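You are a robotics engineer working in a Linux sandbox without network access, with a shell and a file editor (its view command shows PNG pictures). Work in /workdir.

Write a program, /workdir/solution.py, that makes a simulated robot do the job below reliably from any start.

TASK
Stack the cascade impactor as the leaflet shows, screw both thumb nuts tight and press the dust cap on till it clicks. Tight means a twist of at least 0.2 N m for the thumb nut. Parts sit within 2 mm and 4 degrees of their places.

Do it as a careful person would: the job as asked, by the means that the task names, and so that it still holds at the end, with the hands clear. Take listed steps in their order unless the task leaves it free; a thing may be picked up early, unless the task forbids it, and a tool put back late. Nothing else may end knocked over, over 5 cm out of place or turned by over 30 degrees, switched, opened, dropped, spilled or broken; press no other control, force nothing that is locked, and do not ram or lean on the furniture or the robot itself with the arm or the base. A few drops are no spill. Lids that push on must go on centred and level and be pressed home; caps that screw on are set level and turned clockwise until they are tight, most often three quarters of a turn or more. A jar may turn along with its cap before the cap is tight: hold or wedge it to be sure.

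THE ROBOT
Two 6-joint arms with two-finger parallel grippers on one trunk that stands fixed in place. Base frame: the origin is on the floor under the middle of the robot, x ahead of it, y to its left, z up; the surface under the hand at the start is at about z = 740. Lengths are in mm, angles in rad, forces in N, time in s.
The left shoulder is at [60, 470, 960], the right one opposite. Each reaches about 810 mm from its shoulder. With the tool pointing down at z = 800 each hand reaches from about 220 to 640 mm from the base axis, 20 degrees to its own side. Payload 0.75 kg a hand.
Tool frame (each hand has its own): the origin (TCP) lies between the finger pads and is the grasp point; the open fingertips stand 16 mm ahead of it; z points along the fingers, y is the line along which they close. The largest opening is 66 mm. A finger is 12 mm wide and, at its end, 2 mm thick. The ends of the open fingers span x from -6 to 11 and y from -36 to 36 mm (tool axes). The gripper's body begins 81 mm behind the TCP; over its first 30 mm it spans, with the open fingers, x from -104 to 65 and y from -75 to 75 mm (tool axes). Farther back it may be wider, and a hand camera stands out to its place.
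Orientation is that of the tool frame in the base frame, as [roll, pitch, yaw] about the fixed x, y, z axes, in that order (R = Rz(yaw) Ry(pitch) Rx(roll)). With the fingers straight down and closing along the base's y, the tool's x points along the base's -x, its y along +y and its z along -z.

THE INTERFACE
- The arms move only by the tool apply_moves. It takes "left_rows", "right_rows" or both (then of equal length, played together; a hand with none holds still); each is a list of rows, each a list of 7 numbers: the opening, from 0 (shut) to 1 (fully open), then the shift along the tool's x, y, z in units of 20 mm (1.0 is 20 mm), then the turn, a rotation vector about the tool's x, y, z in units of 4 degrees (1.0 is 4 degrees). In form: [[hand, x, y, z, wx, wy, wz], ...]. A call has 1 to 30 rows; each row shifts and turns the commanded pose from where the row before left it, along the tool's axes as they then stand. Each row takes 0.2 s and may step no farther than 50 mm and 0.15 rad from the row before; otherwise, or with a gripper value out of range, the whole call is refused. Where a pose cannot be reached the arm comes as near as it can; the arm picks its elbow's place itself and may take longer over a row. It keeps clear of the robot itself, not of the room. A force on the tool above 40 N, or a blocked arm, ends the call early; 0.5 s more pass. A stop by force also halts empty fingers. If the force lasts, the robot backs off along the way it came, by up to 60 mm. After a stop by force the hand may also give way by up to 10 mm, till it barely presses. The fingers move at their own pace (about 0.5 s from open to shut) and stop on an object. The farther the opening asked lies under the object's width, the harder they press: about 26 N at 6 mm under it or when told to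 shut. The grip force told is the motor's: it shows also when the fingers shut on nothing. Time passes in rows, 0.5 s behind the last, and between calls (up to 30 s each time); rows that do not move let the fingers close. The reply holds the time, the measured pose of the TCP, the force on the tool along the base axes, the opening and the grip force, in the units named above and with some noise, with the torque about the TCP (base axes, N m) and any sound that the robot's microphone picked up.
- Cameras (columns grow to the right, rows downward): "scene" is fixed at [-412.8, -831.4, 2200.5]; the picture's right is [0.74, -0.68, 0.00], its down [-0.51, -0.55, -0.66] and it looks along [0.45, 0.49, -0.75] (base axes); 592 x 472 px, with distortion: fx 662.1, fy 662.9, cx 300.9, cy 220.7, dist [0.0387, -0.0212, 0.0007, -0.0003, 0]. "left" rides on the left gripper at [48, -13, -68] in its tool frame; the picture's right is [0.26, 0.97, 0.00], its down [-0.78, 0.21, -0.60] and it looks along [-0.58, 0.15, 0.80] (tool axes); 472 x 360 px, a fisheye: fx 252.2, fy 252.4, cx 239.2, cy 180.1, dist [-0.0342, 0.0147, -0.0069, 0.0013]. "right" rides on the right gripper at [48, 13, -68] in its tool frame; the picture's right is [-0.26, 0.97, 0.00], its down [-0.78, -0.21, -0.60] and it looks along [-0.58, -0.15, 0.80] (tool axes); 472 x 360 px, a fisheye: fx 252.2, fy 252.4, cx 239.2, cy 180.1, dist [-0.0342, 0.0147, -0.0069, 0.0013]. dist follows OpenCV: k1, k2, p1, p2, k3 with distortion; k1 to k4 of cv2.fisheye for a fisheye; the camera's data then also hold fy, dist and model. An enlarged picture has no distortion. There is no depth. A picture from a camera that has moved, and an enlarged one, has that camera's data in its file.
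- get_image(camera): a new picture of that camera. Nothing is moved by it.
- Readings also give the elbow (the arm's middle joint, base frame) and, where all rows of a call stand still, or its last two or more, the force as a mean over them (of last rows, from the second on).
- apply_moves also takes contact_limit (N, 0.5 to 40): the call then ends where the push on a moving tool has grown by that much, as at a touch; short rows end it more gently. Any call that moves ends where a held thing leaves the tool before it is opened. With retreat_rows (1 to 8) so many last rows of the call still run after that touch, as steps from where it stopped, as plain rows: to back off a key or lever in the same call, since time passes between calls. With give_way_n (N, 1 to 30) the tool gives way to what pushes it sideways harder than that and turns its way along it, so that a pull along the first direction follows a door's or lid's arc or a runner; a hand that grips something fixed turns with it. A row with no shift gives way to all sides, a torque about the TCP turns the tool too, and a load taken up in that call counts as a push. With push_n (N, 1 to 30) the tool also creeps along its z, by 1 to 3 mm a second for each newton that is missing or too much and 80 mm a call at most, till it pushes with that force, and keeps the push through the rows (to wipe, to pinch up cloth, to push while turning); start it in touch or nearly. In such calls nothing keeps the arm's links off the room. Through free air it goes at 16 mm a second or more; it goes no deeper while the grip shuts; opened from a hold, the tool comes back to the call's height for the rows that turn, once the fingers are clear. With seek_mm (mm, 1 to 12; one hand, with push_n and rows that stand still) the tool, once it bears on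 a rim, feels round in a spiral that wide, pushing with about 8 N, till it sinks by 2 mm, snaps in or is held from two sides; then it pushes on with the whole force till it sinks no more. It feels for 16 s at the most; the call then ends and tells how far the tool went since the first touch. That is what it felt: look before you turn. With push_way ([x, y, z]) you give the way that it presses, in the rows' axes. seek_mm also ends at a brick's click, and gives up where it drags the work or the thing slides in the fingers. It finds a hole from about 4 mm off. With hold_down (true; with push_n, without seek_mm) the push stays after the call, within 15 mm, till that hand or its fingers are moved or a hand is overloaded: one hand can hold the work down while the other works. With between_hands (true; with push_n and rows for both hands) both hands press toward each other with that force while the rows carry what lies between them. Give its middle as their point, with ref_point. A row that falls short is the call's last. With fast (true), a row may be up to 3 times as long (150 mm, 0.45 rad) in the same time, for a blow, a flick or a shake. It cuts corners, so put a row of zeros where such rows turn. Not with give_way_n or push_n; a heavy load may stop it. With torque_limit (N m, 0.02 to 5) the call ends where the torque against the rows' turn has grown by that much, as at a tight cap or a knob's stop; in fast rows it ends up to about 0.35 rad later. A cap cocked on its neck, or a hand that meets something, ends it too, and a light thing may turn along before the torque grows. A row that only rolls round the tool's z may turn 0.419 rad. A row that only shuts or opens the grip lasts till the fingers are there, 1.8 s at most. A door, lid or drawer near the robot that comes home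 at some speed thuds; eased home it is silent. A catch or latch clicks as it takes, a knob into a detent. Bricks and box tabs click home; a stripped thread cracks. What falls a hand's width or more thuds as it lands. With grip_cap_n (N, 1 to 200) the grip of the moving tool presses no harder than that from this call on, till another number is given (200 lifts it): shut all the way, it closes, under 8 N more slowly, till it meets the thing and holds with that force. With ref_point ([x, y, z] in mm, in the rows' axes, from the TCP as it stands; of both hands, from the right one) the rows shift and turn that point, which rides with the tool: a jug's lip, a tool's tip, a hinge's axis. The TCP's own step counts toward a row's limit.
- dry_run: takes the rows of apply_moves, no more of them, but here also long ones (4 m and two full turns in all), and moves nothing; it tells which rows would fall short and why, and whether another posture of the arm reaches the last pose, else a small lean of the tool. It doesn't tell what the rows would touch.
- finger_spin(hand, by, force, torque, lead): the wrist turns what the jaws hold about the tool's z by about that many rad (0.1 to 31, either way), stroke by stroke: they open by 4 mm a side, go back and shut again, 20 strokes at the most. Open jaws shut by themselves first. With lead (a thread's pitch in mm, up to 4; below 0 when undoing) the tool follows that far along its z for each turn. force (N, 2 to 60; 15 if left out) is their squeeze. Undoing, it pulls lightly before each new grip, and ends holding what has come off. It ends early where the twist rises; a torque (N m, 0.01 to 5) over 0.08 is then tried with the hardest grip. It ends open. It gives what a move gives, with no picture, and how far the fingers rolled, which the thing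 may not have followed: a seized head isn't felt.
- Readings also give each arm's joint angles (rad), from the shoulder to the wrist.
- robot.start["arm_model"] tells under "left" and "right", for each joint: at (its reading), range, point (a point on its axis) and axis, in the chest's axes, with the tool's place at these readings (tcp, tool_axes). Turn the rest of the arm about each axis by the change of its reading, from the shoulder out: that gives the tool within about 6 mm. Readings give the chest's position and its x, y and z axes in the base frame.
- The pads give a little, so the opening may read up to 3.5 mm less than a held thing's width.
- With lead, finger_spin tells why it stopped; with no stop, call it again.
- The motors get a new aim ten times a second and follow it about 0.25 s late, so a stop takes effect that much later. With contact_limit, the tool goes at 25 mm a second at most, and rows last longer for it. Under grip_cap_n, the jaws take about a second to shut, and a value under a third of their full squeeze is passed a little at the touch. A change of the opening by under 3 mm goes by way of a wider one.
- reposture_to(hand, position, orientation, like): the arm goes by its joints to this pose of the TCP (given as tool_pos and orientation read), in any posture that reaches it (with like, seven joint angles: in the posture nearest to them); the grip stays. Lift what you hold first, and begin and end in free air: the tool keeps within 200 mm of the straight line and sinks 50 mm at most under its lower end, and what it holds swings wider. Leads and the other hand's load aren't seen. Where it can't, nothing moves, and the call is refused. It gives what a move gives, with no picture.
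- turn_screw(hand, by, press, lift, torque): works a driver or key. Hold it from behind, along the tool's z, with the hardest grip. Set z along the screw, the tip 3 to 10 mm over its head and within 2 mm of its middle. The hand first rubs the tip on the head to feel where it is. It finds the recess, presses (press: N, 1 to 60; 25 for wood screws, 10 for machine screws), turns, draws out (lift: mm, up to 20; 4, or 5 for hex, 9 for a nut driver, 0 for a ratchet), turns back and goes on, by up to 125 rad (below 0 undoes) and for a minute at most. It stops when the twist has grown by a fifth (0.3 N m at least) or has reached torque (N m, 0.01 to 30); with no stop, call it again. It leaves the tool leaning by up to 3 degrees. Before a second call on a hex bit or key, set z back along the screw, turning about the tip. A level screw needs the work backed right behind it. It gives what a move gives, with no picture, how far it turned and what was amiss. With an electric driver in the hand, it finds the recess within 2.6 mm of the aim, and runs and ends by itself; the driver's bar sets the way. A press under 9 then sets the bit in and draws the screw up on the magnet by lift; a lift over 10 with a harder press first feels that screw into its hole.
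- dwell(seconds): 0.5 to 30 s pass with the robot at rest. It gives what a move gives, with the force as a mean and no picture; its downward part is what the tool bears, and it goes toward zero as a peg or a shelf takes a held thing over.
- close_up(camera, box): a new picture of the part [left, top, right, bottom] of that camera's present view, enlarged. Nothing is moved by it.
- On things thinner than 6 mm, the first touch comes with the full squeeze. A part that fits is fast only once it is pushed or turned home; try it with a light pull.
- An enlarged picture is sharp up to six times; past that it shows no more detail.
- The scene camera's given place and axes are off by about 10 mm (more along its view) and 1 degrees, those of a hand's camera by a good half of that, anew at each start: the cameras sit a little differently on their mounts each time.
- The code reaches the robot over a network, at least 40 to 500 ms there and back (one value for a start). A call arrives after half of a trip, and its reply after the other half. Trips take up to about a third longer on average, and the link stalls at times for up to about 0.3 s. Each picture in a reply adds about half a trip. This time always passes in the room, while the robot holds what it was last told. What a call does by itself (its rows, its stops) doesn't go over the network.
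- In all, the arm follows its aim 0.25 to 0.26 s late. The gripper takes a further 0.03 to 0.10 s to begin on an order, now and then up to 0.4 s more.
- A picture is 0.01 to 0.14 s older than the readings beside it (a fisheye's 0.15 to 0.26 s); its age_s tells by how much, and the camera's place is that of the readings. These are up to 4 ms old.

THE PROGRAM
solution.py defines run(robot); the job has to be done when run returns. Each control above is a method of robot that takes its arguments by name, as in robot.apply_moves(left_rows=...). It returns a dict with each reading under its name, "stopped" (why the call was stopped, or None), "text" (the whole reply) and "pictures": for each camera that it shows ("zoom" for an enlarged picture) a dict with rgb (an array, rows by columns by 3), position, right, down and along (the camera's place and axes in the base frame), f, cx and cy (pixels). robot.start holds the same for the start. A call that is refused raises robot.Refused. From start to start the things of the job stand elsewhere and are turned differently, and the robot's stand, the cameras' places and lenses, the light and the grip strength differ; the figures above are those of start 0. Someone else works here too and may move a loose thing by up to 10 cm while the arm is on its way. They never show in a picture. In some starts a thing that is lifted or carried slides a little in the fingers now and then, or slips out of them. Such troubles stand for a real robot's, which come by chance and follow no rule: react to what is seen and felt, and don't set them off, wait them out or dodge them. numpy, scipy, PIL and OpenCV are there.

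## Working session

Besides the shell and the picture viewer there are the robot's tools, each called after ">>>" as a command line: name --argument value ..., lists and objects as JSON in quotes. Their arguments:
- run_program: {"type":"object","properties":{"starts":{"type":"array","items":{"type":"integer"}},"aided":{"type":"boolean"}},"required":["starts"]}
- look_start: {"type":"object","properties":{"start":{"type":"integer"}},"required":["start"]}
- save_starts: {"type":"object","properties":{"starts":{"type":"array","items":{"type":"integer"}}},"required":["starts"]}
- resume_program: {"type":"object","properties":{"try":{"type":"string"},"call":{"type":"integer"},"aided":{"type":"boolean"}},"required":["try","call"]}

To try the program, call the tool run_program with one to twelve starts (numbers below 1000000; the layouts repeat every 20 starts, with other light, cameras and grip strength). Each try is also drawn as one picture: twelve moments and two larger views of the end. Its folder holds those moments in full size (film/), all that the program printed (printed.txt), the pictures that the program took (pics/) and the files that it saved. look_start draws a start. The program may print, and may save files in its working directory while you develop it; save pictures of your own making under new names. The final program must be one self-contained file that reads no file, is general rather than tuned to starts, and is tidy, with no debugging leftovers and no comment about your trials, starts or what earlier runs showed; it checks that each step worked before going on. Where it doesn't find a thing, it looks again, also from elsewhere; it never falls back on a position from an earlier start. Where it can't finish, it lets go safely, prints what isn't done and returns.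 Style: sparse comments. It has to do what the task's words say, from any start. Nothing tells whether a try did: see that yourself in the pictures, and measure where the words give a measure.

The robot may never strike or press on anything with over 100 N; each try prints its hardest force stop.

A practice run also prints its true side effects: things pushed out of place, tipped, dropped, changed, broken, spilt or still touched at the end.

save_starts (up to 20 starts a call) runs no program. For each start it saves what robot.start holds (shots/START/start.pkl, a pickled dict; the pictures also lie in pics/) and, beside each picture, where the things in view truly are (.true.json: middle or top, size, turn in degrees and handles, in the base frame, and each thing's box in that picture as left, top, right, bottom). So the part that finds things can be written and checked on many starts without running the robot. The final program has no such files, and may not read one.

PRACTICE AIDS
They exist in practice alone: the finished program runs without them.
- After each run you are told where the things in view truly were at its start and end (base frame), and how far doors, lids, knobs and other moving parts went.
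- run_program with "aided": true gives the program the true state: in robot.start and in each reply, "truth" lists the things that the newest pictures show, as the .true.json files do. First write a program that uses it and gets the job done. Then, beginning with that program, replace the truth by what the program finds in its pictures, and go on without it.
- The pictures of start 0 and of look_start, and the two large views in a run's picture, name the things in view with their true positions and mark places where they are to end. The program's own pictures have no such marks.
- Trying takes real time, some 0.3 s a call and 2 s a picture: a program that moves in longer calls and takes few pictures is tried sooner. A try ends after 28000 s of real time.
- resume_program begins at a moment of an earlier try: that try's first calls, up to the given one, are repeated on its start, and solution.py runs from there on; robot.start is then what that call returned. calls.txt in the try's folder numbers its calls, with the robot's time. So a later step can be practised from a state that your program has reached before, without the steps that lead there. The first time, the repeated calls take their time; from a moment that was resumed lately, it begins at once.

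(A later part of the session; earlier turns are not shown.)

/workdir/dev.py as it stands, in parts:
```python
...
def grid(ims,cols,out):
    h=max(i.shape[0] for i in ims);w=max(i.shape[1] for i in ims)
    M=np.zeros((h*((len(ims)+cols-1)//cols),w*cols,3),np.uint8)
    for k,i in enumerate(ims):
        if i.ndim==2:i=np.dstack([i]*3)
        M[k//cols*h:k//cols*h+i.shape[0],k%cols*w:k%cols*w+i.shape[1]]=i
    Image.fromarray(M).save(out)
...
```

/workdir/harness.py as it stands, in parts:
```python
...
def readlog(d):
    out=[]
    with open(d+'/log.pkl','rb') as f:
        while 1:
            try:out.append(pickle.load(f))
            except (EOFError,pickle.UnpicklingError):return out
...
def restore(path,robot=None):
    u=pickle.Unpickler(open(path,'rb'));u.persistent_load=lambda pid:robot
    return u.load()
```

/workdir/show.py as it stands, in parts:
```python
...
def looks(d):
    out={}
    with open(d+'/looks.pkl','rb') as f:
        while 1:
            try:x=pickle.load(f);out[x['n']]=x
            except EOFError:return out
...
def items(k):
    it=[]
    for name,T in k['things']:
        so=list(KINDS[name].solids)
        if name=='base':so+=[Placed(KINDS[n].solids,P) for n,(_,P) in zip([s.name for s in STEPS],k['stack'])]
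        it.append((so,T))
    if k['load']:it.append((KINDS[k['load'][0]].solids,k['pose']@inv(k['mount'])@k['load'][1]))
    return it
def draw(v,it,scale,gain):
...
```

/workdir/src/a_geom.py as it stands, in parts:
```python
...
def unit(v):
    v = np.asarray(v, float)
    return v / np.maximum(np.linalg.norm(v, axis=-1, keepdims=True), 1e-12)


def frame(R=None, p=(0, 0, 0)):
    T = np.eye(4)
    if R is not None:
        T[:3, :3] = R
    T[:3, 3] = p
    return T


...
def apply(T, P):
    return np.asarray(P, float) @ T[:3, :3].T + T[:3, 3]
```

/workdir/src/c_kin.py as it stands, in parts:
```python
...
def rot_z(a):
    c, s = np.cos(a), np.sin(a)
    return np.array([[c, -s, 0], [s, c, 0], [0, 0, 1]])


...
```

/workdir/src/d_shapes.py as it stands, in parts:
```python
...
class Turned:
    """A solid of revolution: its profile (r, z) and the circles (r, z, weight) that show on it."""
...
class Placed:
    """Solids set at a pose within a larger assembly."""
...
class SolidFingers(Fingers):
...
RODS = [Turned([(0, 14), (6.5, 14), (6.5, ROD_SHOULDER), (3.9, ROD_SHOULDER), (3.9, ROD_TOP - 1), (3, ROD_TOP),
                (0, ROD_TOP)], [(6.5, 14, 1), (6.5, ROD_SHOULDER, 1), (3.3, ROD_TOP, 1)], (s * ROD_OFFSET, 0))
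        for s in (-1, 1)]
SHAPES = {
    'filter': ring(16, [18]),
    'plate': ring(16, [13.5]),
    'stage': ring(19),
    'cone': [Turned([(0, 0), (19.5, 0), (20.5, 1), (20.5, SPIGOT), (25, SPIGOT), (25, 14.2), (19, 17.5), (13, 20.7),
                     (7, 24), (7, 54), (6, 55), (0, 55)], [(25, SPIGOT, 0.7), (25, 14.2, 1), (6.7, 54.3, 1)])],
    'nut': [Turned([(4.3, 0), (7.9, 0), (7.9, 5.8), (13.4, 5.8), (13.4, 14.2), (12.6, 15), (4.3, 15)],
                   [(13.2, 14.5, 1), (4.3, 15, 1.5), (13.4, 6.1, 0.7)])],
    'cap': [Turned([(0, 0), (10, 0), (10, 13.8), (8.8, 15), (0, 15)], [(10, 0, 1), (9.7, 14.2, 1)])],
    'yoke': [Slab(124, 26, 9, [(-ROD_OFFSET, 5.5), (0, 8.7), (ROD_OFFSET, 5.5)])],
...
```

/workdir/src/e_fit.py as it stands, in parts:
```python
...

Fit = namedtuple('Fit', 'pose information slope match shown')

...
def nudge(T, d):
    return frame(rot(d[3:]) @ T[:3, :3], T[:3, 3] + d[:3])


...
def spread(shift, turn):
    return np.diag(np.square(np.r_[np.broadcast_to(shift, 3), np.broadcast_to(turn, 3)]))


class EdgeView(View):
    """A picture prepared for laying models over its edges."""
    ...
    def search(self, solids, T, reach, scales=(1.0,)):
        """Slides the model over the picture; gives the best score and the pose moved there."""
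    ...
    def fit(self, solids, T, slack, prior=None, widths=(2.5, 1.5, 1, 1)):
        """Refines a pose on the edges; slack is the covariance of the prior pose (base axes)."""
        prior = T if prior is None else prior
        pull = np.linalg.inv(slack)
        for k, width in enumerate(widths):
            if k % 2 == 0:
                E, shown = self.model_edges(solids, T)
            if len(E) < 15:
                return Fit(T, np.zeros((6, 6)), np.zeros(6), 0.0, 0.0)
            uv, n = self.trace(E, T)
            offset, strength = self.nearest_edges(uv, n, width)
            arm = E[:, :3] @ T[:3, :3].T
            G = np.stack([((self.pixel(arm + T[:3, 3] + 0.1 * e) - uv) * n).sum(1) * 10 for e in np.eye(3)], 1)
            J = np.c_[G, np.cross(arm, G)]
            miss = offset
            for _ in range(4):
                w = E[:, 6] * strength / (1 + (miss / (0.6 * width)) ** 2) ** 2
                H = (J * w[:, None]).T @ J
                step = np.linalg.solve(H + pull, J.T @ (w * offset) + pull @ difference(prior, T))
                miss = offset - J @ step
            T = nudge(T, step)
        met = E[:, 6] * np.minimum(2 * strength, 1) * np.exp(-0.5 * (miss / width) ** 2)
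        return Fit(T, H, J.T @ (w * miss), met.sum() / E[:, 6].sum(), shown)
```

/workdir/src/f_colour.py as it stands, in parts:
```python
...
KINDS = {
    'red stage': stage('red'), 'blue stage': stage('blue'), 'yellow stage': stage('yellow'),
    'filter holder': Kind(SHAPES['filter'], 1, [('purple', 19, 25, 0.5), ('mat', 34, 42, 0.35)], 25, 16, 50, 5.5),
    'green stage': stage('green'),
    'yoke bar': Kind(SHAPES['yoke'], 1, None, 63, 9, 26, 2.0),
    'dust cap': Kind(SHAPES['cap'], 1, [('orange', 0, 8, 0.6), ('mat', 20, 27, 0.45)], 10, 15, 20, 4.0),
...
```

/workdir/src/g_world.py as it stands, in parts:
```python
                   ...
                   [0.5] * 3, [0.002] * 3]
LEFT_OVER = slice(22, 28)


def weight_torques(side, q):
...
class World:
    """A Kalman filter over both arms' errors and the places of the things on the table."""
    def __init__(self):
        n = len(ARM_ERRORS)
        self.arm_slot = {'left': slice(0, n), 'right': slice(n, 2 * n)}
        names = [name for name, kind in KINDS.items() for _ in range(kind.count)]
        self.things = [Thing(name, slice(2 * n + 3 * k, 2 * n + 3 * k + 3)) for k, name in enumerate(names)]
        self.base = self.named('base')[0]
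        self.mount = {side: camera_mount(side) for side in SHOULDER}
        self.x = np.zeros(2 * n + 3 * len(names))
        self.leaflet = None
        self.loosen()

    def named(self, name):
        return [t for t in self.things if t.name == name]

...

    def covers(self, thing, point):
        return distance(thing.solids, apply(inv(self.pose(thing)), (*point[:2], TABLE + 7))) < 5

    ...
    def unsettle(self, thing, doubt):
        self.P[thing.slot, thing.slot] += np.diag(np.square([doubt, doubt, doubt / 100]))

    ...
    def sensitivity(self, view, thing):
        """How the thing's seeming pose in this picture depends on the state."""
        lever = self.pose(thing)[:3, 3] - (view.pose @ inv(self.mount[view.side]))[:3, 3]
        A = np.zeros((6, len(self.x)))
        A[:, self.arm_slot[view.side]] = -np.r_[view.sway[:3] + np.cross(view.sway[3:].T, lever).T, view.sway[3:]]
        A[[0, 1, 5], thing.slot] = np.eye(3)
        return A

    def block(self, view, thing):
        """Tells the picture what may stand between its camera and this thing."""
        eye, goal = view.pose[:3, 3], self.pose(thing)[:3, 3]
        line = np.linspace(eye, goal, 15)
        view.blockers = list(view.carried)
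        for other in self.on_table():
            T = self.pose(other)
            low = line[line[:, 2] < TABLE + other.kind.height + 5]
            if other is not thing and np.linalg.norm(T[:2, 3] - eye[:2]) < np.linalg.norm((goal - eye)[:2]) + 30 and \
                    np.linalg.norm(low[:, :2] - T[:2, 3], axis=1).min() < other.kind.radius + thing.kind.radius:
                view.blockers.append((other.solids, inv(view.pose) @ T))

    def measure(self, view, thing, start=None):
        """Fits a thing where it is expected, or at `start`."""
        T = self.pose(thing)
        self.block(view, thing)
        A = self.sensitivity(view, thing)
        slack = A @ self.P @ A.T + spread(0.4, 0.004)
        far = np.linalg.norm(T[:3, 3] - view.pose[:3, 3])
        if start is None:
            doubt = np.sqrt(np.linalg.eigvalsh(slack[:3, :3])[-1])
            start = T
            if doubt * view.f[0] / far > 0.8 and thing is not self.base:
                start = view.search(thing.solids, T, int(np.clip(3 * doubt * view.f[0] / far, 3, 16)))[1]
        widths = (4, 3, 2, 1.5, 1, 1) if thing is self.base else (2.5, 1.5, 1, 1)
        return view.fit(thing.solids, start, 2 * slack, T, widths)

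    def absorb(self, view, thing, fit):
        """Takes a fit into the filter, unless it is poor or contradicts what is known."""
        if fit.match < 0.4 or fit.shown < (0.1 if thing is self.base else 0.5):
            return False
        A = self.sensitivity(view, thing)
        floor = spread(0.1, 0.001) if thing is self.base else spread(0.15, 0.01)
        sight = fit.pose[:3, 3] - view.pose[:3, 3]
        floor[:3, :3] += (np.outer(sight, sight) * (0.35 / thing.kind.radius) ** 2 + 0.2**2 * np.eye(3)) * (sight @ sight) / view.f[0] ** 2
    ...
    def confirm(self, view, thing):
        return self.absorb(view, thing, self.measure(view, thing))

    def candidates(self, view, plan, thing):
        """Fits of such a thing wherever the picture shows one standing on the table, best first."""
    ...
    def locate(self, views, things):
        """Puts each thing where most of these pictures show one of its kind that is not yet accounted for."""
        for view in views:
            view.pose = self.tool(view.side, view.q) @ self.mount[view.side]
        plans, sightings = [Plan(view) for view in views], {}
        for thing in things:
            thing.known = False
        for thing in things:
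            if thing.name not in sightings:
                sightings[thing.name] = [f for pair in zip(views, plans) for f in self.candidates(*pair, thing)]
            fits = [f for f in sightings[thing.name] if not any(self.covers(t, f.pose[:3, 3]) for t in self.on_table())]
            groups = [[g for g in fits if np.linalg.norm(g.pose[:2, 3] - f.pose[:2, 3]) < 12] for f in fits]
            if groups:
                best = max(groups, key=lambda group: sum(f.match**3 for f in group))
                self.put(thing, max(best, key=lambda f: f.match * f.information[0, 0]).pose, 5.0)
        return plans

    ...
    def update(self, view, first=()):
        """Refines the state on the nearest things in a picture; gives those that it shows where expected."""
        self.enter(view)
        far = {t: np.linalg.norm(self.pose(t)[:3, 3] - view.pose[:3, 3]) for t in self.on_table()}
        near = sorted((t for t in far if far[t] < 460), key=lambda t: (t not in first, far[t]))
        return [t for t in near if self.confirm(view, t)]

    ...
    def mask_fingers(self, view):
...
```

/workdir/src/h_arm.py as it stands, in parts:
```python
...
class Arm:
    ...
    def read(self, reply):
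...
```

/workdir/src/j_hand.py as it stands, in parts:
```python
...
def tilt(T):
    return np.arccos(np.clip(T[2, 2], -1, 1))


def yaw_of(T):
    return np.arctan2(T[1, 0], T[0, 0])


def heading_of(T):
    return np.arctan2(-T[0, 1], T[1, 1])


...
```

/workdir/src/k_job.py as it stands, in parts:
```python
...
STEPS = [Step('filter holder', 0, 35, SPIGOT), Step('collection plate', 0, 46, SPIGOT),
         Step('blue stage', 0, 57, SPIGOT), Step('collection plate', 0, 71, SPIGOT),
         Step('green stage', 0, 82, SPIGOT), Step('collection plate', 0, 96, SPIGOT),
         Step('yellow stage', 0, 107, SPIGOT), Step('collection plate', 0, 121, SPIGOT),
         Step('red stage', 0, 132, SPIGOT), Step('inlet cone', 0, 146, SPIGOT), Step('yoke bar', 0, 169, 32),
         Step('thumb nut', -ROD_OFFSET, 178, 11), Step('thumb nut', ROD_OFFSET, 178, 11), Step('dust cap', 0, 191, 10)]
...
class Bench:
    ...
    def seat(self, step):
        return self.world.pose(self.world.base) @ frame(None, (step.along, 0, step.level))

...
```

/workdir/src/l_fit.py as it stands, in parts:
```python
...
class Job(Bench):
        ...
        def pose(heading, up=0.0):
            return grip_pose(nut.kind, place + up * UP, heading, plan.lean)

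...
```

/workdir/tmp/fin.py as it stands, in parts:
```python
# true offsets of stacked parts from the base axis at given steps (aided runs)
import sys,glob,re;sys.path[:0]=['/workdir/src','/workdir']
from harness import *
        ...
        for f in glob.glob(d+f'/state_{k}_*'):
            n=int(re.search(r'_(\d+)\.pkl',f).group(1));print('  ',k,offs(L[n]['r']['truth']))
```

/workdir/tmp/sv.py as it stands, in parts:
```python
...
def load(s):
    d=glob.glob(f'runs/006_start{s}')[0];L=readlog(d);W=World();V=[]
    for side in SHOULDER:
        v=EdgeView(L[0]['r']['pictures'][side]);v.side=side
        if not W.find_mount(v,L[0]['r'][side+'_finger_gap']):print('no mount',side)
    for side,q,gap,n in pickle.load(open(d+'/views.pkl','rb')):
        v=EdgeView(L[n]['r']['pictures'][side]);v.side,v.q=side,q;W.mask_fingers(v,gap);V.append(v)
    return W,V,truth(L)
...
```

View /workdir/tmp/a.png

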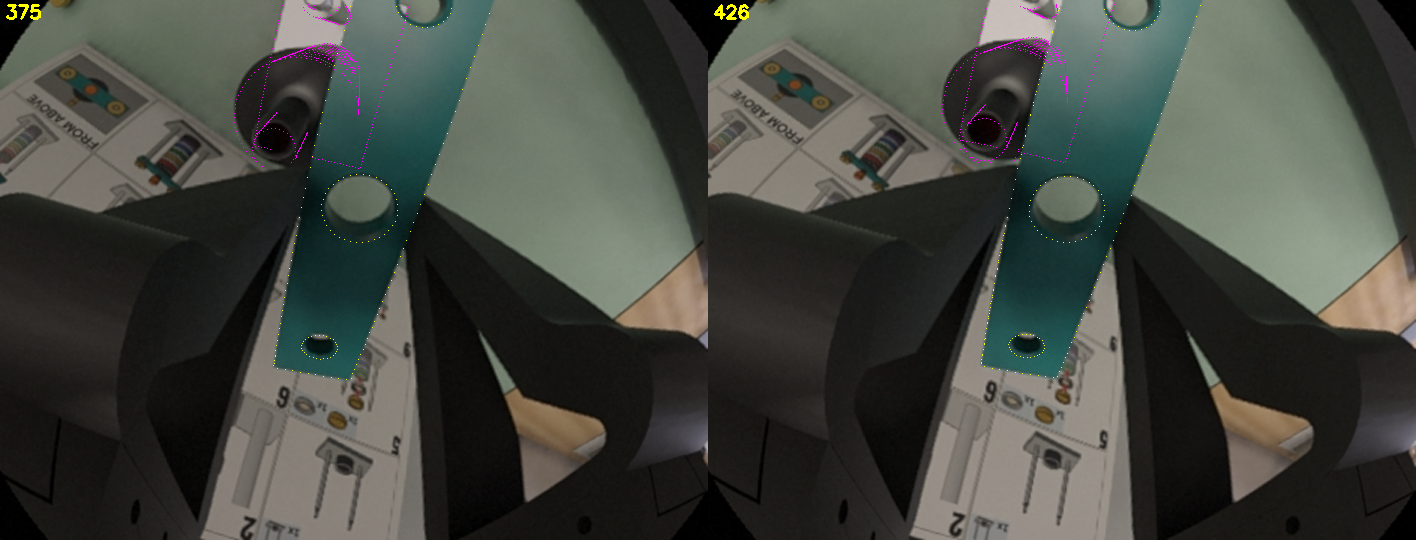

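```bash
cd /workdir && cp -r src tmp/src_ctx4 && python - <<'E'
import re
def sub(f,a,b,n=1):
    s=open(f).read();assert s.count(a)>=1,(f,a);assert n!=1 or s.count(a)==1,(f,a,s.count(a));open(f,'w').write(s.replace(a,b))
f='src/e_fit.py'
sub(f,"'pose information slope match shown')","'pose information slope match shown points')")
sub(f,"np.zeros(6), 0.0, 0.0)","np.zeros(6), 0.0, 0.0, 0)")
sub(f,"met.sum() / E[:, 6].sum(), shown)","met.sum() / E[:, 6].sum(), shown, len(E))")
f='src/g_world.py'
sub(f,'''LEFT_OVER = slice(22, 28)
''','''LEFT_OVER = slice(22, 28)
RIGID, PLAY = spread(0.1, 0.001), spread((0.6, 0.6, 0.3), (0.005, 0.005, 0.012))
''')
sub(f,'''        self.base = self.named('base')[0]
''','''        self.base = self.named('base')[0]
        self.rigid, self.rings, self.yoke = list(self.base.solids), [], []
''')
sub(f,'''    def covers(self, thing, point):''','''    def build_in(self, part, place):
        placed = Placed(part.solids, frame(None, place))
        {'thumb nut': self.rigid, 'yoke bar': self.yoke}.get(part.name, self.rings).append(placed)
        self.base.solids.append(placed)
        part.built_in = True

    def covers(self, thing, point):''')
sub(f,'''    def block(self, view, thing):
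        """Tells the picture what may stand between its camera and this thing."""
        eye, goal = view.pose[:3, 3], self.pose(thing)[:3, 3]
        line = np.linspace(eye, goal, 15)
        view.blockers = list(view.carried)
''','''    def block(self, view, thing, solids):
        """Tells the picture what may stand between its camera and these solids of a thing."""
        eye, goal = view.pose[:3, 3], self.pose(thing)[:3, 3]
        line = np.linspace(eye, goal, 15)
        rest = [s for s in thing.solids if s not in solids]
        view.blockers = view.carried + [(rest, inv(view.pose) @ self.pose(thing))] * bool(rest)
''')
sub(f,'''    def measure(self, view, thing, start=None):
        """Fits a thing where it is expected, or at `start`."""
        T = self.pose(thing)
        self.block(view, thing)
''','''    def measure(self, view, thing, start=None, solids=None):
        """Fits a thing, or some of its solids, where it is expected or at `start`."""
        T, solids = self.pose(thing), solids or thing.solids
        self.block(view, thing, solids)
''')
sub(f,"start = view.search(thing.solids, T,","start = view.search(solids, T,")
sub(f,'''        return view.fit(thing.solids, start, 2 * slack, T, widths)

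    def absorb(self, view, thing, fit):
        """Takes a fit into the filter, unless it is poor or contradicts what is known."""
        if fit.match < 0.4 or fit.shown < (0.1 if thing is self.base else 0.5):
            return False
        A = self.sensitivity(view, thing)
        floor = spread(0.1, 0.001) if thing is self.base else spread(0.15, 0.01)
''','''        return view.fit(solids, start, 2 * slack, T, widths)

    def absorb(self, view, thing, fit, floor=spread(0.15, 0.01)):
        """Takes a fit into the filter, unless it is poor or contradicts what is known."""
        if fit.match < 0.4 or (fit.points < 45 if thing is self.base else fit.shown < 0.5):
            return False
        A, floor = self.sensitivity(view, thing), floor.copy()
''')
sub(f,'''        return self.absorb(view, thing, self.measure(view, thing))

    def candidates''','''        fit = self.measure(view, thing)
        if thing is not self.base:
            return self.absorb(view, thing, fit)
        # The parts on the base have play, so each group of them is fitted by itself.
        seen = inv(view.pose) @ fit.pose
        return any([self.absorb(view, thing, self.measure(view, thing, view.pose @ seen, solids), floor)
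                    for solids, floor in ((self.rings, PLAY), (self.yoke, PLAY), (self.rigid, RIGID)) if solids])

    def candidates''')
E
cat > tmp/rp.py <<'E'
# offline replay of the looks of an aided try through the present EKF; errors of (seat - load) at looks near the base
import sys,glob,re;sys.path[:0]=['/workdir/src','/workdir']
import harness
from harness import *
from l_fit import *
import l_fit,j_hand,g_world,k_job
from show import looks
np.set_printoptions(precision=1,suppress=True,linewidth=250)
for m in (l_fit,j_hand,g_world,k_job):m.note=lambda *a,**k:None
def patch(job):
    W=job.world;s=W.base.solids;s[:4]=SHAPES['base'];W.rigid,W.rings,W.yoke=s[:4]+s[15:17],s[4:14],s[14:15]
d='runs/'+sys.argv[1];L=readlog(d);K=looks(d)
st=sorted((int(re.search(r'_(\d+)\.pkl',f).group(1)),f) for f in glob.glob(d+'/state_*'))
log=[]
ab=World.absorb
def absorb(self,view,thing,fit,*a):
    r=ab(self,view,thing,fit,*a)
    if thing is self.base:log.append(f"{fit.match:.2f}/{fit.points}{'' if r else 'X'}")
    return r
World.absorb=absorb
for (n0,f),(n1,_) in zip(st,st[1:]):
    job=restore(f);patch(job);W=job.world
    if job.done not in map(int,sys.argv[2:]):continue
    step=STEPS[job.done];cnt=0
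    for n in sorted(k for k in K if n0<k<=n1):
        k=K[n];hand=job.hands[k['side']=='right'];arm=hand.arm;arm.q,arm.gap=k['q'],k['gap']
        v=EdgeView(L[n]['r']['pictures'][k['side']]);v.side,v.q,v.gap=k['side'],k['q'],k['gap'];W.mask_fingers(v)
        if k['load']:v.carried.append((KINDS[k['load'][0]].solids,inv(k['mount'])@k['load'][1]))
        near=np.linalg.norm(arm.pose[:3,3]-job.seat(step)[:3,3])<110
        for t in W.things:
            if t.name==step.name:t.loose=False
        if near:W.unsettle(W.base,0.7)
        log.clear();seen=W.update(v,[W.base] if near else [])
        if near and k['load']:
            tr=L[n]['r']['truth'];p=arm.pose[:3,3]
            t=min((t for t in tr if t['name'].split()[-1]==step.name.split()[-1]),key=lambda t:np.linalg.norm(p-t['centre']));b=[t for t in tr if 'base' in t['name']][0]
            B=frame(rot_z(np.radians(b['yaw'])),(*b['centre'][:2],739.3))
            if abs(B[0,0]-W.pose(W.base)[0,0])+abs(B[1,0]-W.pose(W.base)[1,0])>1:B=B@frame(rot_z(np.pi))
            true=apply(B,(step.along,0,step.level))-t['centre'];H=rot_z(heading_of(arm.pose)).T
            c=apply(arm.pose@k['load'][1],(0,0,KINDS[step.name].height/2))
            so=[RODS[step.along>0]] if 'nut' in step.name else RODS if 'cap' not in step.name else W.rings[-1:]
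            W.block(v,W.base,so);F=v.fit(so,W.pose(W.base),spread((2,2,.7),(.0005,.0005,.01)),widths=(4,3,2,1.5,1,1))
            print(n,step.name[:6],round(np.degrees(np.pi-tilt(arm.pose))),' '.join(log),'ekf',H@(job.seat(step)[:3,3]-c-true),'yaw %.1f'%np.degrees(yaw_of(inv(B)@W.pose(W.base))),'peg',H@(apply(F.pose,(step.along,0,step.level))-c-true),f'{F.match:.2f}/{F.points}');cnt+=1
        elif cnt:break
E
export OMP_NUM_THREADS=1; (python tmp/rp.py 021_start1 0 3 6 8 9 10 11 12 13 > tmp/o1 2>&1 & python tmp/rp.py 021_start0 8 9 10 11 12 13 > tmp/o2 2>&1; wait); cat tmp/o1 tmp/o2
```

```text
56 filter 57 0.70/506 ekf [ 0.4 -0.2 -0.7] yaw -0.4 peg [-0.2 -0.1 -0.2] 0.59/232
58 filter 57 0.71/265 ekf [ 0.8 -0.4  0.7] yaw -0.1 peg [ 0.3 -0.4  1.2] 0.73/77
132 collec 57 0.68/380 0.77/403 ekf [ 1.   0.3 -0. ] yaw 0.1 peg [0.6 0.3 0.2] 0.72/207
134 collec 56 0.72/314 0.73/133 ekf [0.6 0.6 0.3] yaw -0.1 peg [0.5 0.8 0.5] 0.70/83
195 yellow 58 0.73/614 0.76/200 ekf [ 0.9 -0.3  0.2] yaw -0.5 peg [ 0.6 -0.2  0. ] 0.74/149
197 yellow 57 0.71/366 0.81/67 ekf [0.3 0.2 0.5] yaw -0.4 peg [0.2 0.3 0.6] 0.79/60
240 red st 57 0.72/528 0.74/163 ekf [ 0.5 -0.5  0.5] yaw 0.4 peg [ 0.3 -0.5  0.6] 0.68/131
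242 red st 57 0.64/363 0.83/52 ekf [-0.1 -0.5 -0.4] yaw 0.7 peg [ 0.1 -0.3 -0.4] 0.83/52
260 inlet  57 0.71/626 0.74/103 ekf [0.8 0.3 0.6] yaw 1.4 peg [0.6 0.1 0.3] 0.76/99
262 inlet  58 0.68/342 0.80/74 ekf [ 0.5  0.2 -0.1] yaw 1.1 peg [0.4 0.3 0.2] 0.79/73
301 yoke b 31 0.53/105 0.52/57 ekf [-0.6 -1.7  0.1] yaw 1.5 peg [-0.8 -1.8  0. ] 0.67/43
324 thumb  16 0.00/0X 0.79/92 0.58/131 ekf [-0.4 -0.   1.5] yaw 0.8 peg [-0.4 -0.1  1.6] 0.53/92
546 thumb  32 0.66/529 0.86/124 0.70/127 ekf [-3.5  0.7  1.8] yaw 0.9 peg [-3.8  0.9  1.9] 0.79/64
554 thumb  32 0.68/544 0.86/117 0.72/144 ekf [-3.5  1.   1.9] yaw 0.6 peg [-3.6  1.   2. ] 0.78/68
564 thumb  32 0.66/557 0.87/118 0.71/142 ekf [-3.2  1.3  2.2] yaw 0.5 peg [-3.4  1.3  2.3] 0.80/66
570 thumb  32 0.67/550 0.88/116 0.71/147 ekf [-3.4  1.2  2. ] yaw 0.4 peg [-3.7  1.1  2.1] 0.75/68
576 thumb  32 0.68/571 0.89/115 0.71/157 ekf [-3.4  0.6  1.8] yaw 0.1 peg [-3.3  0.7  1.9] 0.77/68
629 thumb  1 0.67/689 0.66/97 0.81/418 ekf [ 0.9  0.4 -0.1] yaw -0.1 peg [ 0.9  0.9 -0.1] 0.83/122
798 dust c 1 0.65/535 0.63/108 0.68/403 ekf [-0.3 -0.3  0.1] yaw -0.2 peg [-0.6 -1.  -0.1] 0.65/169
297 red st 56 0.73/797 0.73/151 ekf [ 1.6  0.5 -0.9] yaw -0.8 peg [ 0.8  0.4 -1. ] 0.72/112
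299 red st 54 0.66/536 0.79/82 ekf [ 1.3  0.5 -0.6] yaw -1.2 peg [ 1.   0.3 -0.6] 0.81/71
321 inlet  47 0.74/638 0.68/168 ekf [ 0.   0.3 -0.2] yaw -1.1 peg [-1.1  0.  -0.3] 0.64/133
323 inlet  47 0.74/383 0.49/104 ekf [ 1.3  1.1 -0.6] yaw -0.4 peg [-0.5 -0.1 -0.4] 0.69/105
342 yoke b 44 0.68/131 0.61/53 ekf [-1.2  1.1  0.2] yaw -0.8 peg [-2.1  0.9  0.1] 0.55/59
355 yoke b 45 0.75/110 0.69/66 ekf [-0.8  0.5  0.5] yaw -1.4 peg [0.4 0.3 0.9] 0.65/71
371 yoke b 46 0.80/110 0.61/72 ekf [ 0.7  0.9 -0.3] yaw -1.8 peg [ 1.5  0.8 -0. ] 0.63/71
379 yoke b 47 0.77/110 0.72/71 ekf [1.2 1.1 0.6] yaw -2.2 peg [1.5 1.  0.7] 0.72/71
396 yoke b 49 0.68/122 0.59/69 ekf [-3.3  1.7  1.2] yaw -2.4 peg [-3.   1.7  1.3] 0.56/69
446 yoke b 2 0.48/487 0.41/374 ekf [ 0.2 -2.1 -0.4] yaw -3.0 peg [-0.4 -2.3 -0.4] 0.59/133
456 yoke b 0 0.55/527 0.46/351 ekf [-1.1 -1.   2.5] yaw -2.2 peg [-1.6 -1.3  2.5] 0.66/122
468 yoke b 1 0.49/544 0.45/350 ekf [-0.9 -1.3 -0.4] yaw -1.8 peg [-1.1 -1.5 -0.5] 0.57/121
500 thumb  44 0.72/181 0.88/233 0.67/118 ekf [-7.   1.1  1.7] yaw -0.2 peg [-6.9  1.1  1.8] 0.73/61
507 thumb  42 0.77/286 0.87/240 0.66/132 ekf [-7.1  1.2  1.6] yaw -0.2 peg [-7.1  1.2  1.6] 0.70/65
513 thumb  43 0.76/275 0.86/240 0.69/131 ekf [-6.2  0.6  1.9] yaw -0.1 peg [-6.3  0.5  1.9] 0.72/65
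523 thumb  44 0.73/254 0.90/240 0.68/124 ekf [-7.6  1.5  1.1] yaw -0.2 peg [-7.6  1.4  1.2] 0.72/63
530 thumb  46 0.75/252 0.89/240 0.68/125 ekf [-7.9  1.2  1.9] yaw -0.2 peg [-8.1  1.2  1.9] 0.72/64
583 thumb  44 0.70/187 0.90/234 0.68/117 ekf [-2.5 -0.   0.9] yaw -0.1 peg [-2.7 -0.   0.9] 0.73/60
964 thumb  45 0.68/62 0.81/79 0.60/53 ekf [ 1.4 -0.2 -0.2] yaw 0.2 peg [2.  0.1 0.1] 0.61/52
970 thumb  45 0.63/74 0.74/93 0.59/51 ekf [ 7.2 -1.1 -1.9] yaw 0.2 peg [ 7.3 -1.  -1.8] 0.59/50
981 thumb  55 0.65/62 0.81/82 0.62/49 ekf [ 0.9  0.6 -0.1] yaw 0.4 peg [1.1 0.7 0. ] 0.61/50
992 thumb  56 0.64/72 0.80/95 0.61/55 ekf [ 0.2  0.3 -0.1] yaw 0.2 peg [0.6 0.4 0.2] 0.59/50
1002 thumb  57 0.65/71 0.83/91 0.45/50 ekf [0.  1.1 0.2] yaw 0.2 peg [-1.2  1.  -0.4] 0.49/46
1054 thumb  16 0.54/541 0.87/96 0.66/327 ekf [ 0.9 -0.7  0.3] yaw 0.2 peg [ 0.6 -0.9  0.2] 0.75/118
1428 dust c 45 0.67/111 0.87/164 0.79/241 ekf [-2.6  0.9  1.7] yaw -0.7 peg [-1.   1.6  2.2] 0.57/103
```

```bash
cd /workdir && export OMP_NUM_THREADS=1 && python - <<'E'
import sys;sys.path[:0]=['/workdir/src','/workdir']
from show import *
np.set_printoptions(precision=1,suppress=True,linewidth=250)
for d in ('021_start1','021_start0'):
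    K=looks('runs/'+d)
    for n,k in K.items():
        if k['load'] and k['load'][0] in('thumb nut','dust cap'):
            g=k['load'][1];print(d,n,k['load'][0],k['gap'],apply(g,(0,0,10)),np.degrees(np.arctan2(g[0,2],-g[2,2])).round(1),np.degrees(g[1,2]).round(1))
E
grep ' load ' runs/021_start0/out.txt | awk '$1>490 && $1<600'; python show.py 021_start0 500 583 964 970 1054 1428 -s 4 -c 3 -b 170,90,300,210
```

```text
021_start1 322 thumb nut 26.0 [ 3.8 -0.1 11.9] -15.2 -0.5
021_start1 324 thumb nut 26.0 [ 3.5 -0.1 12.4] -15.6 -0.2
021_start1 544 thumb nut 26.0 [ 3.  -0.4 14.9] -32.6 -0.5
021_start1 546 thumb nut 26.0 [ 2.8 -0.4 15.2] -32.2 -0.8
021_start1 554 thumb nut 26.0 [ 2.8 -0.4 15.2] -32.1 -0.5
021_start1 564 thumb nut 26.0 [ 2.7 -0.5 15.3] -32.0 -0.3
021_start1 570 thumb nut 26.0 [ 2.5 -0.5 15.6] -31.8 -0.2
021_start1 576 thumb nut 26.0 [ 2.6 -0.5 15.4] -31.7 0.3
021_start1 581 thumb nut 26.0 [ 3.  -0.4 14.7] -32.3 0.1
021_start1 627 thumb nut 25.5 [ 3.4 -0.2  8.9] -0.7 0.1
021_start1 629 thumb nut 25.5 [ 3.9 -0.1  8.1] -2.2 0.3
021_start1 796 dust cap 19.0 [ 4.7 -0.   8.6] 1.3 0.6
021_start1 798 dust cap 19.0 [4.8 0.1 8.6] 1.8 -0.0
021_start0 498 thumb nut 25.7 [ 3.6 -0.7 14.2] -43.5 -1.2
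021_start0 500 thumb nut 25.4 [ 1.7 -1.  17. ] -42.1 -1.2
021_start0 507 thumb nut 25.4 [ 2.  -0.9 16.5] -42.5 -1.5
021_start0 513 thumb nut 25.4 [ 2.2 -0.9 16.3] -43.9 -1.2
021_start0 523 thumb nut 25.4 [ 1.7 -1.  17. ] -45.9 -0.1
021_start0 530 thumb nut 25.4 [ 1.3 -1.3 17.5] -46.3 0.2
021_start0 535 thumb nut 25.4 [ 1.2 -1.2 17.7] -46.1 0.2
021_start0 581 thumb nut 25.4 [ 3.8 -0.8 14.3] -43.3 -0.5
021_start0 583 thumb nut 25.4 [ 3.9 -0.4 14.1] -43.8 -0.7
021_start0 961 thumb nut 25.7 [ 6.3  0.  10.5] -44.4 -0.1
021_start0 964 thumb nut 25.7 [ 6.1  0.1 10.8] -44.8 0.1
021_start0 970 thumb nut 25.7 [9.3 1.8 4.9] -54.6 -0.6
021_start0 981 thumb nut 25.4 [ 5.7  0.2 10. ] -55.5 -0.5
021_start0 992 thumb nut 25.4 [ 5.9  0.  10.4] -56.3 -1.1
021_start0 1002 thumb nut 25.4 [ 5.1 -0.1 10.3] -55.9 -0.4
021_start0 1007 thumb nut 25.4 [ 6.3 -0.  10.9] -61.6 -1.5
021_start0 1052 thumb nut 25.4 [ 4.2  0.1 12.2] -15.9 0.3
021_start0 1054 thumb nut 25.4 [ 4.4  0.  11.9] -16.3 0.1
021_start0 1426 dust cap 18.8 [ 3.9 -0.2 11.6] -44.7 -0.2
021_start0 1428 dust cap 18.8 [ 3.6 -0.2 12.3] -45.0 -0.7
498 load [0.38, 0.57, 0.56] [-3.3 -0.5  2.6 -0.9 -1.7  0.8] 25.7
500 load [0.57, 0.6, 0.57] [-2.  -0.2  2.9 -0.  -1.4 -0. ] 25.4
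507 load [0.6, 0.55, 0.56] [ 0.3  0.2 -0.5 -0.3  0.4  0.2] 25.4
513 load [0.58, 0.53, 0.5] [ 0.3 -0.1 -0.3  0.2  1.3 -0.2] 25.4
523 load [0.61, 0.57, 0.3] [-0.2 -0.4  0.4  0.8  2.1 -0.8] 25.4
530 load [0.64, 0.59, 0.55] [-0.3 -0.3  0.4  0.2  0.4 -0.2] 25.4
535 load [0.62, 0.55, 0.36] [-0.2  0.   0.2 -0.  -0.2  0. ] 25.4
581 load [0.53, 0.56, 0.51] [-2.  -0.7  2.7 -0.3 -1.8  0.3] 25.4
583 load [0.53, 0.54, 0.55] [ 0.2  0.4 -0.3 -0.2  0.5  0.2] 25.4
591 load [0.67, 0.68, 0.53] [ 1.1  0.4 -1.9 -0.5 -0.1  0.5] 30.4
596 load [0.81, 0.81, 0.8] [ 2.2 -1.  -1.4  0.5  0.4 -0.2] 36.0
```

View /workdir/tmp/a.png

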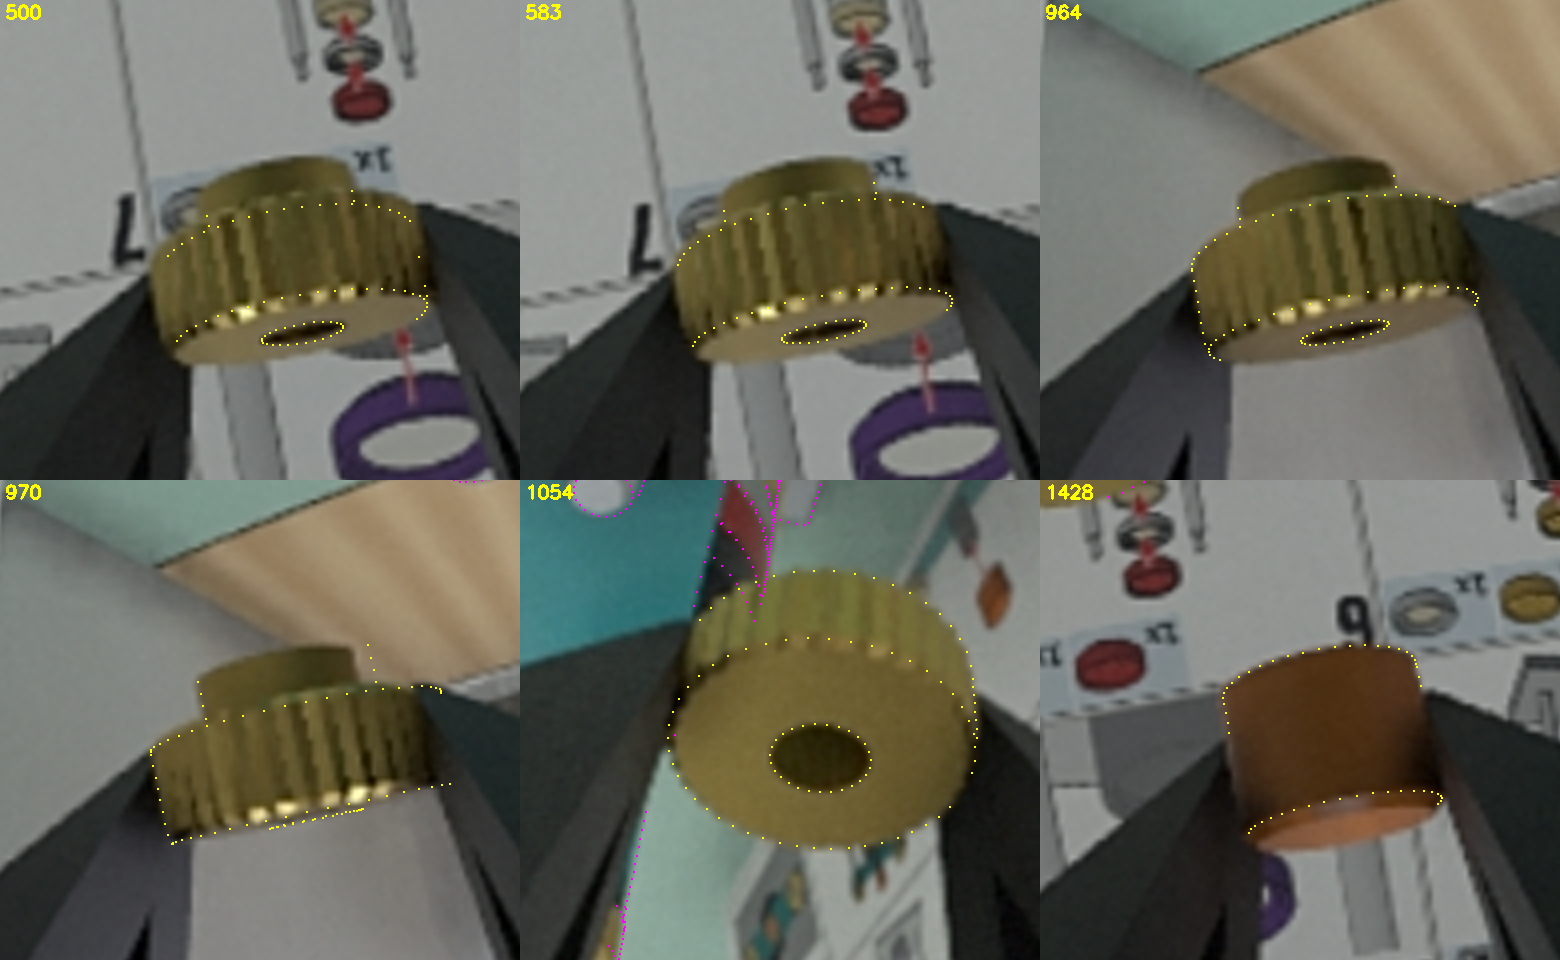

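```bash
cd /workdir && cat > ed.py <<'E'
def sub(f,a,b,n=1):
    f=[g for g in __import__('glob').glob('/workdir/src/'+f+'_*.py')][0] if len(f)==1 else f
    s=open(f).read();assert s.count(a)>=1,(f,a);assert n!=1 or s.count(a)==1,(f,a,s.count(a));open(f,'w').write(s.replace(a,b))
def between(f,a,z,b):
    "replaces from the start of a up to the start of z"
    f=__import__('glob').glob('/workdir/src/'+f+'_*.py')[0]
    s=open(f).read();assert s.count(a)==1,(a,s.count(a));i=s.index(a);j=s.index(z,i);open(f,'w').write(s[:i]+b+s[j:])
E
python - <<'E'
from ed import *
sub('d','''    'nut': [Turned([(4.3, 0), (7.9, 0), (7.9, 5.8), (13.4, 5.8), (13.4, 14.2), (12.6, 15), (4.3, 15)],
                   [(13.2, 14.5, 1), (4.3, 15, 1.5), (13.4, 6.1, 0.7)])],
    'cap': [Turned([(0, 0), (10, 0), (10, 13.8), (8.8, 15), (0, 15)], [(10, 0, 1), (9.7, 14.2, 1)])],''',
'''    'nut': [Turned([(4.3, 0), (7.9, 0), (7.9, 5.8), (13.4, 5.8), (13.3, 14.2), (12.6, 15), (4.3, 15)],
                   [(13.0, 14.96, 1), (4.3, 15, 1.5), (13.4, 6.1, 0.7), (7.9, 0, 1)])],
    'cap': [Turned([(0, 0), (10, 0), (10, 13.8), (8.8, 15), (0, 15)], [(10, 0, 1), (9.4, 14.96, 1)])],''')
E
cat > tmp/nm.py <<'E'
# depth bias of the small parts' models: pictures just before gripping (part on the table) and just after lifting
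import sys,glob,re;sys.path[:0]=['/workdir/src','/workdir']
from show import *
np.set_printoptions(precision=1,suppress=True,linewidth=250)
if not os.path.exists('tmp/nm.pkl'):
  out=[]
  for d in sorted(glob.glob('runs/021*')+glob.glob('runs/019*')):
    L=readlog(d);K=looks(d);ns=sorted(K);o={int(l.split()[0]):l for l in open(d+'/out.txt') if ' load ' in l}
    for a,b,c in zip(ns,ns[1:],ns[2:]):
        k=K[b]
        if k['load'] and not K[a]['load'] and k['load'][0] in('thumb nut','dust cap'):
            df=np.array(re.findall(r'\[([^\]]*)\]',o[b])[1].split(),float)/[1,1,1,57.3,57.3,57.3];g=nudge(k['load'][1],-df)
            for n in (b,c):out.append((d[5:],n,k['load'][0],L[n]['r']['pictures'][k['side']],K[n]['mount'],K[n]['gap'],g))
  pickle.dump(out,open('tmp/nm.pkl','wb'))
ims=[]
for d,n,name,pic,mount,gap,g in sorted(pickle.load(open('tmp/nm.pkl','rb')),key=lambda x:(x[2],x[6][2,2])):
    v=EdgeView(pic);v.pose=mount;v.blockers=[([SolidFingers(gap)],inv(mount))];so=KINDS[name].solids
    T=v.search(so,g,8)[1];f=v.fit(so,T,spread(5.,.04),widths=(2,1.5,1,1,1,1));ray=unit(apply(g,(0,0,9))-mount[:3,3])
    print(d,n,name,round(180-np.degrees(tilt(g))),'match %.2f'%f.match,'depth %.1f'%((apply(f.pose,(0,0,9))-apply(g,(0,0,9)))@ray),'sd %.1f'%np.sqrt(ray@np.linalg.inv(f.information+np.linalg.inv(spread(50.,.04)))[:3,:3]@ray),apply(g,(0,0,9)),apply(f.pose,(0,0,9)))
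    ims.append(draw(v,[(so,f.pose)],3,1.3)[270:630,510:900].copy())
grid(ims[::4][:12],4,'tmp/a.png')
E
export OMP_NUM_THREADS=1; python tmp/nm.py
```

```text
021_start1 796 dust cap 0 match 0.63 depth 0.5 sd 0.6 [ 4.  -0.  10.4] [ 4.  -0.5 10.9]
021_start1 798 dust cap 0 match 0.61 depth -0.3 sd 0.6 [ 4.  -0.  10.4] [ 4.4 -0.3 10.2]
019_start8 463 dust cap 4 match 0.50 depth 0.4 sd 0.7 [ 3.  -0.   4.9] [ 3.  -0.2  5.3]
019_start8 465 dust cap 4 match 0.55 depth -1.6 sd 0.7 [ 3.  -0.   4.9] [4.2 0.4 3.9]
019_start8 544 dust cap 15 match 0.49 depth -3.1 sd 0.8 [ 2.3  0.  11. ] [ 2.5 -0.3  7.3]
019_start8 546 dust cap 15 match 0.48 depth -2.8 sd 0.9 [ 2.3  0.  11. ] [ 2.3 -0.3  7.5]
019_start8 432 dust cap 15 match 0.78 depth -0.2 sd 0.6 [ 5.8 -0.  13.9] [ 6.  -0.4 13.8]
019_start8 435 dust cap 15 match 0.72 depth -0.2 sd 0.6 [ 5.8 -0.  13.9] [ 6.  -0.4 13.8]
021_start6 1082 dust cap 45 match 0.74 depth -1.8 sd 0.6 [ 5.6 -0.  11.7] [6.1 0.  9.9]
021_start6 1084 dust cap 45 match 0.76 depth -1.8 sd 0.7 [ 5.6 -0.  11.7] [ 6.1 -0.2  9.9]
021_start0 1426 dust cap 45 match 0.75 depth -1.7 sd 0.8 [ 5.3  0.  12. ] [ 5.6 -0.1 10.2]
021_start0 1428 dust cap 45 match 0.67 depth -2.1 sd 0.7 [ 5.3  0.  12. ] [ 5.8 -0.   9.8]
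021_start4 909 dust cap 45 match 0.74 depth -1.8 sd 0.6 [ 5.8  0.  11.2] [6.1 0.3 9.4]
021_start4 911 dust cap 45 match 0.72 depth -1.8 sd 0.6 [ 5.8  0.  11.2] [6.2 0.  9.3]
021_start6 1030 dust cap 45 match 0.67 depth -0.3 sd 0.7 [ 7.6 -0.  11.9] [ 6.9 -0.3 11.2]
021_start6 1032 dust cap 45 match 0.76 depth -1.4 sd 0.6 [ 7.6 -0.  11.9] [ 7.4 -0.1 10.3]
019_start8 493 dust cap 50 match 0.18 depth -0.4 sd 3.3 [-5.5  0.   4.5] [-6.1  0.5  3.5]
019_start8 495 dust cap 50 match 0.21 depth 0.3 sd 3.9 [-5.5  0.   4.5] [-6.1  1.7  4.6]
021_start1 627 thumb nut 0 match 0.81 depth 0.0 sd 0.5 [ 3.   0.  10.1] [ 3.3 -0.1 10.2]
021_start1 629 thumb nut 0 match 0.84 depth -0.4 sd 0.6 [ 3.   0.  10.1] [ 3.5 -0.1  9.9]
021_start6 874 thumb nut 15 match 0.80 depth 1.2 sd 0.8 [ 4.3  0.  12.7] [ 3.8  0.2 13.8]
021_start6 876 thumb nut 15 match 0.78 depth 2.0 sd 0.9 [ 4.3  0.  12.7] [ 3.4  0.3 14.4]
021_start1 322 thumb nut 15 match 0.80 depth 2.4 sd 0.7 [ 4.6  0.1 12.5] [ 3.1 -0.3 14.4]
021_start1 324 thumb nut 15 match 0.79 depth 2.2 sd 0.7 [ 4.6  0.1 12.5] [ 3.2 -0.2 14.3]
021_start4 429 thumb nut 15 match 0.83 depth 1.7 sd 0.9 [ 4.4 -0.  13.4] [ 3.  -0.3 14.5]
021_start4 431 thumb nut 15 match 0.82 depth 1.6 sd 0.8 [ 4.4 -0.  13.4] [ 3.  -0.2 14.4]
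019_start8 41 thumb nut 15 match 0.79 depth 1.8 sd 0.9 [ 4.7 -0.  12.8] [ 2.9 -0.2 13.7]
019_start8 44 thumb nut 15 match 0.79 depth 1.7 sd 0.9 [ 4.7 -0.  12.8] [ 3.  -0.2 13.6]
021_start0 1052 thumb nut 15 match 0.83 depth 2.8 sd 0.9 [ 4.7 -0.  13. ] [ 3.1  0.5 15.3]
021_start0 1054 thumb nut 15 match 0.79 depth 1.2 sd 0.8 [ 4.7 -0.  13. ] [ 4.   0.2 14. ]
019_start8 198 thumb nut 30 match 0.73 depth -1.2 sd 0.6 [ 4.2 -0.  13.4] [ 5.  -0.1 12.5]
019_start8 201 thumb nut 30 match 0.77 depth -1.0 sd 0.6 [ 4.2 -0.  13.4] [ 5.  -0.  12.7]
021_start1 544 thumb nut 30 match 0.82 depth 0.6 sd 0.5 [ 5.6 -0.  12.4] [ 5.3 -0.1 12.9]
021_start1 546 thumb nut 30 match 0.76 depth 2.4 sd 0.7 [ 5.6 -0.  12.4] [ 4.3 -0.3 14.4]
021_start6 369 thumb nut 45 match 0.76 depth -0.6 sd 0.5 [ 5.1 -0.  12.2] [ 4.9  0.1 11.5]
021_start6 372 thumb nut 45 match 0.70 depth -0.3 sd 0.5 [ 5.1 -0.  12.2] [ 4.9  0.  11.7]
021_start6 786 thumb nut 45 match 0.75 depth -0.2 sd 0.5 [ 5.5  0.1 13. ] [ 5.1 -0.  12.6]
021_start6 789 thumb nut 45 match 0.70 depth -0.4 sd 0.5 [ 5.5  0.1 13. ] [ 5.2 -0.1 12.4]
021_start0 581 thumb nut 45 match 0.57 depth -0.8 sd 0.9 [ 6.3  0.  12.5] [ 6.6  0.  11.8]
021_start0 583 thumb nut 45 match 0.64 depth -0.4 sd 0.8 [ 6.3  0.  12.5] [ 6.4  0.  12.2]
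021_start4 636 thumb nut 45 match 0.70 depth -0.1 sd 0.6 [ 4.7  0.  12.2] [ 4.3 -0.  11.9]
021_start4 638 thumb nut 45 match 0.72 depth 0.0 sd 0.6 [ 4.7  0.  12.2] [ 4.3  0.1 11.9]
021_start0 498 thumb nut 45 match 0.66 depth -0.2 sd 0.8 [ 7.4 -0.  12.5] [ 6.4 -0.1 11.8]
021_start0 500 thumb nut 45 match 0.71 depth -1.1 sd 0.7 [ 7.4 -0.  12.5] [ 7.   0.1 11. ]
021_start0 961 thumb nut 45 match 0.70 depth -0.2 sd 0.7 [ 6.8 -0.  12. ] [ 6.5  0.  11.7]
021_start0 964 thumb nut 45 match 0.71 depth 0.0 sd 0.7 [ 6.8 -0.  12. ] [ 6.4  0.1 11.9]
021_start6 420 thumb nut 45 match 0.72 depth 0.8 sd 0.6 [ 6.2  0.  12.2] [ 5.2  0.1 12.6]
021_start6 423 thumb nut 45 match 0.71 depth 0.7 sd 0.6 [ 6.2  0.  12.2] [ 5.3 -0.  12.6]
```

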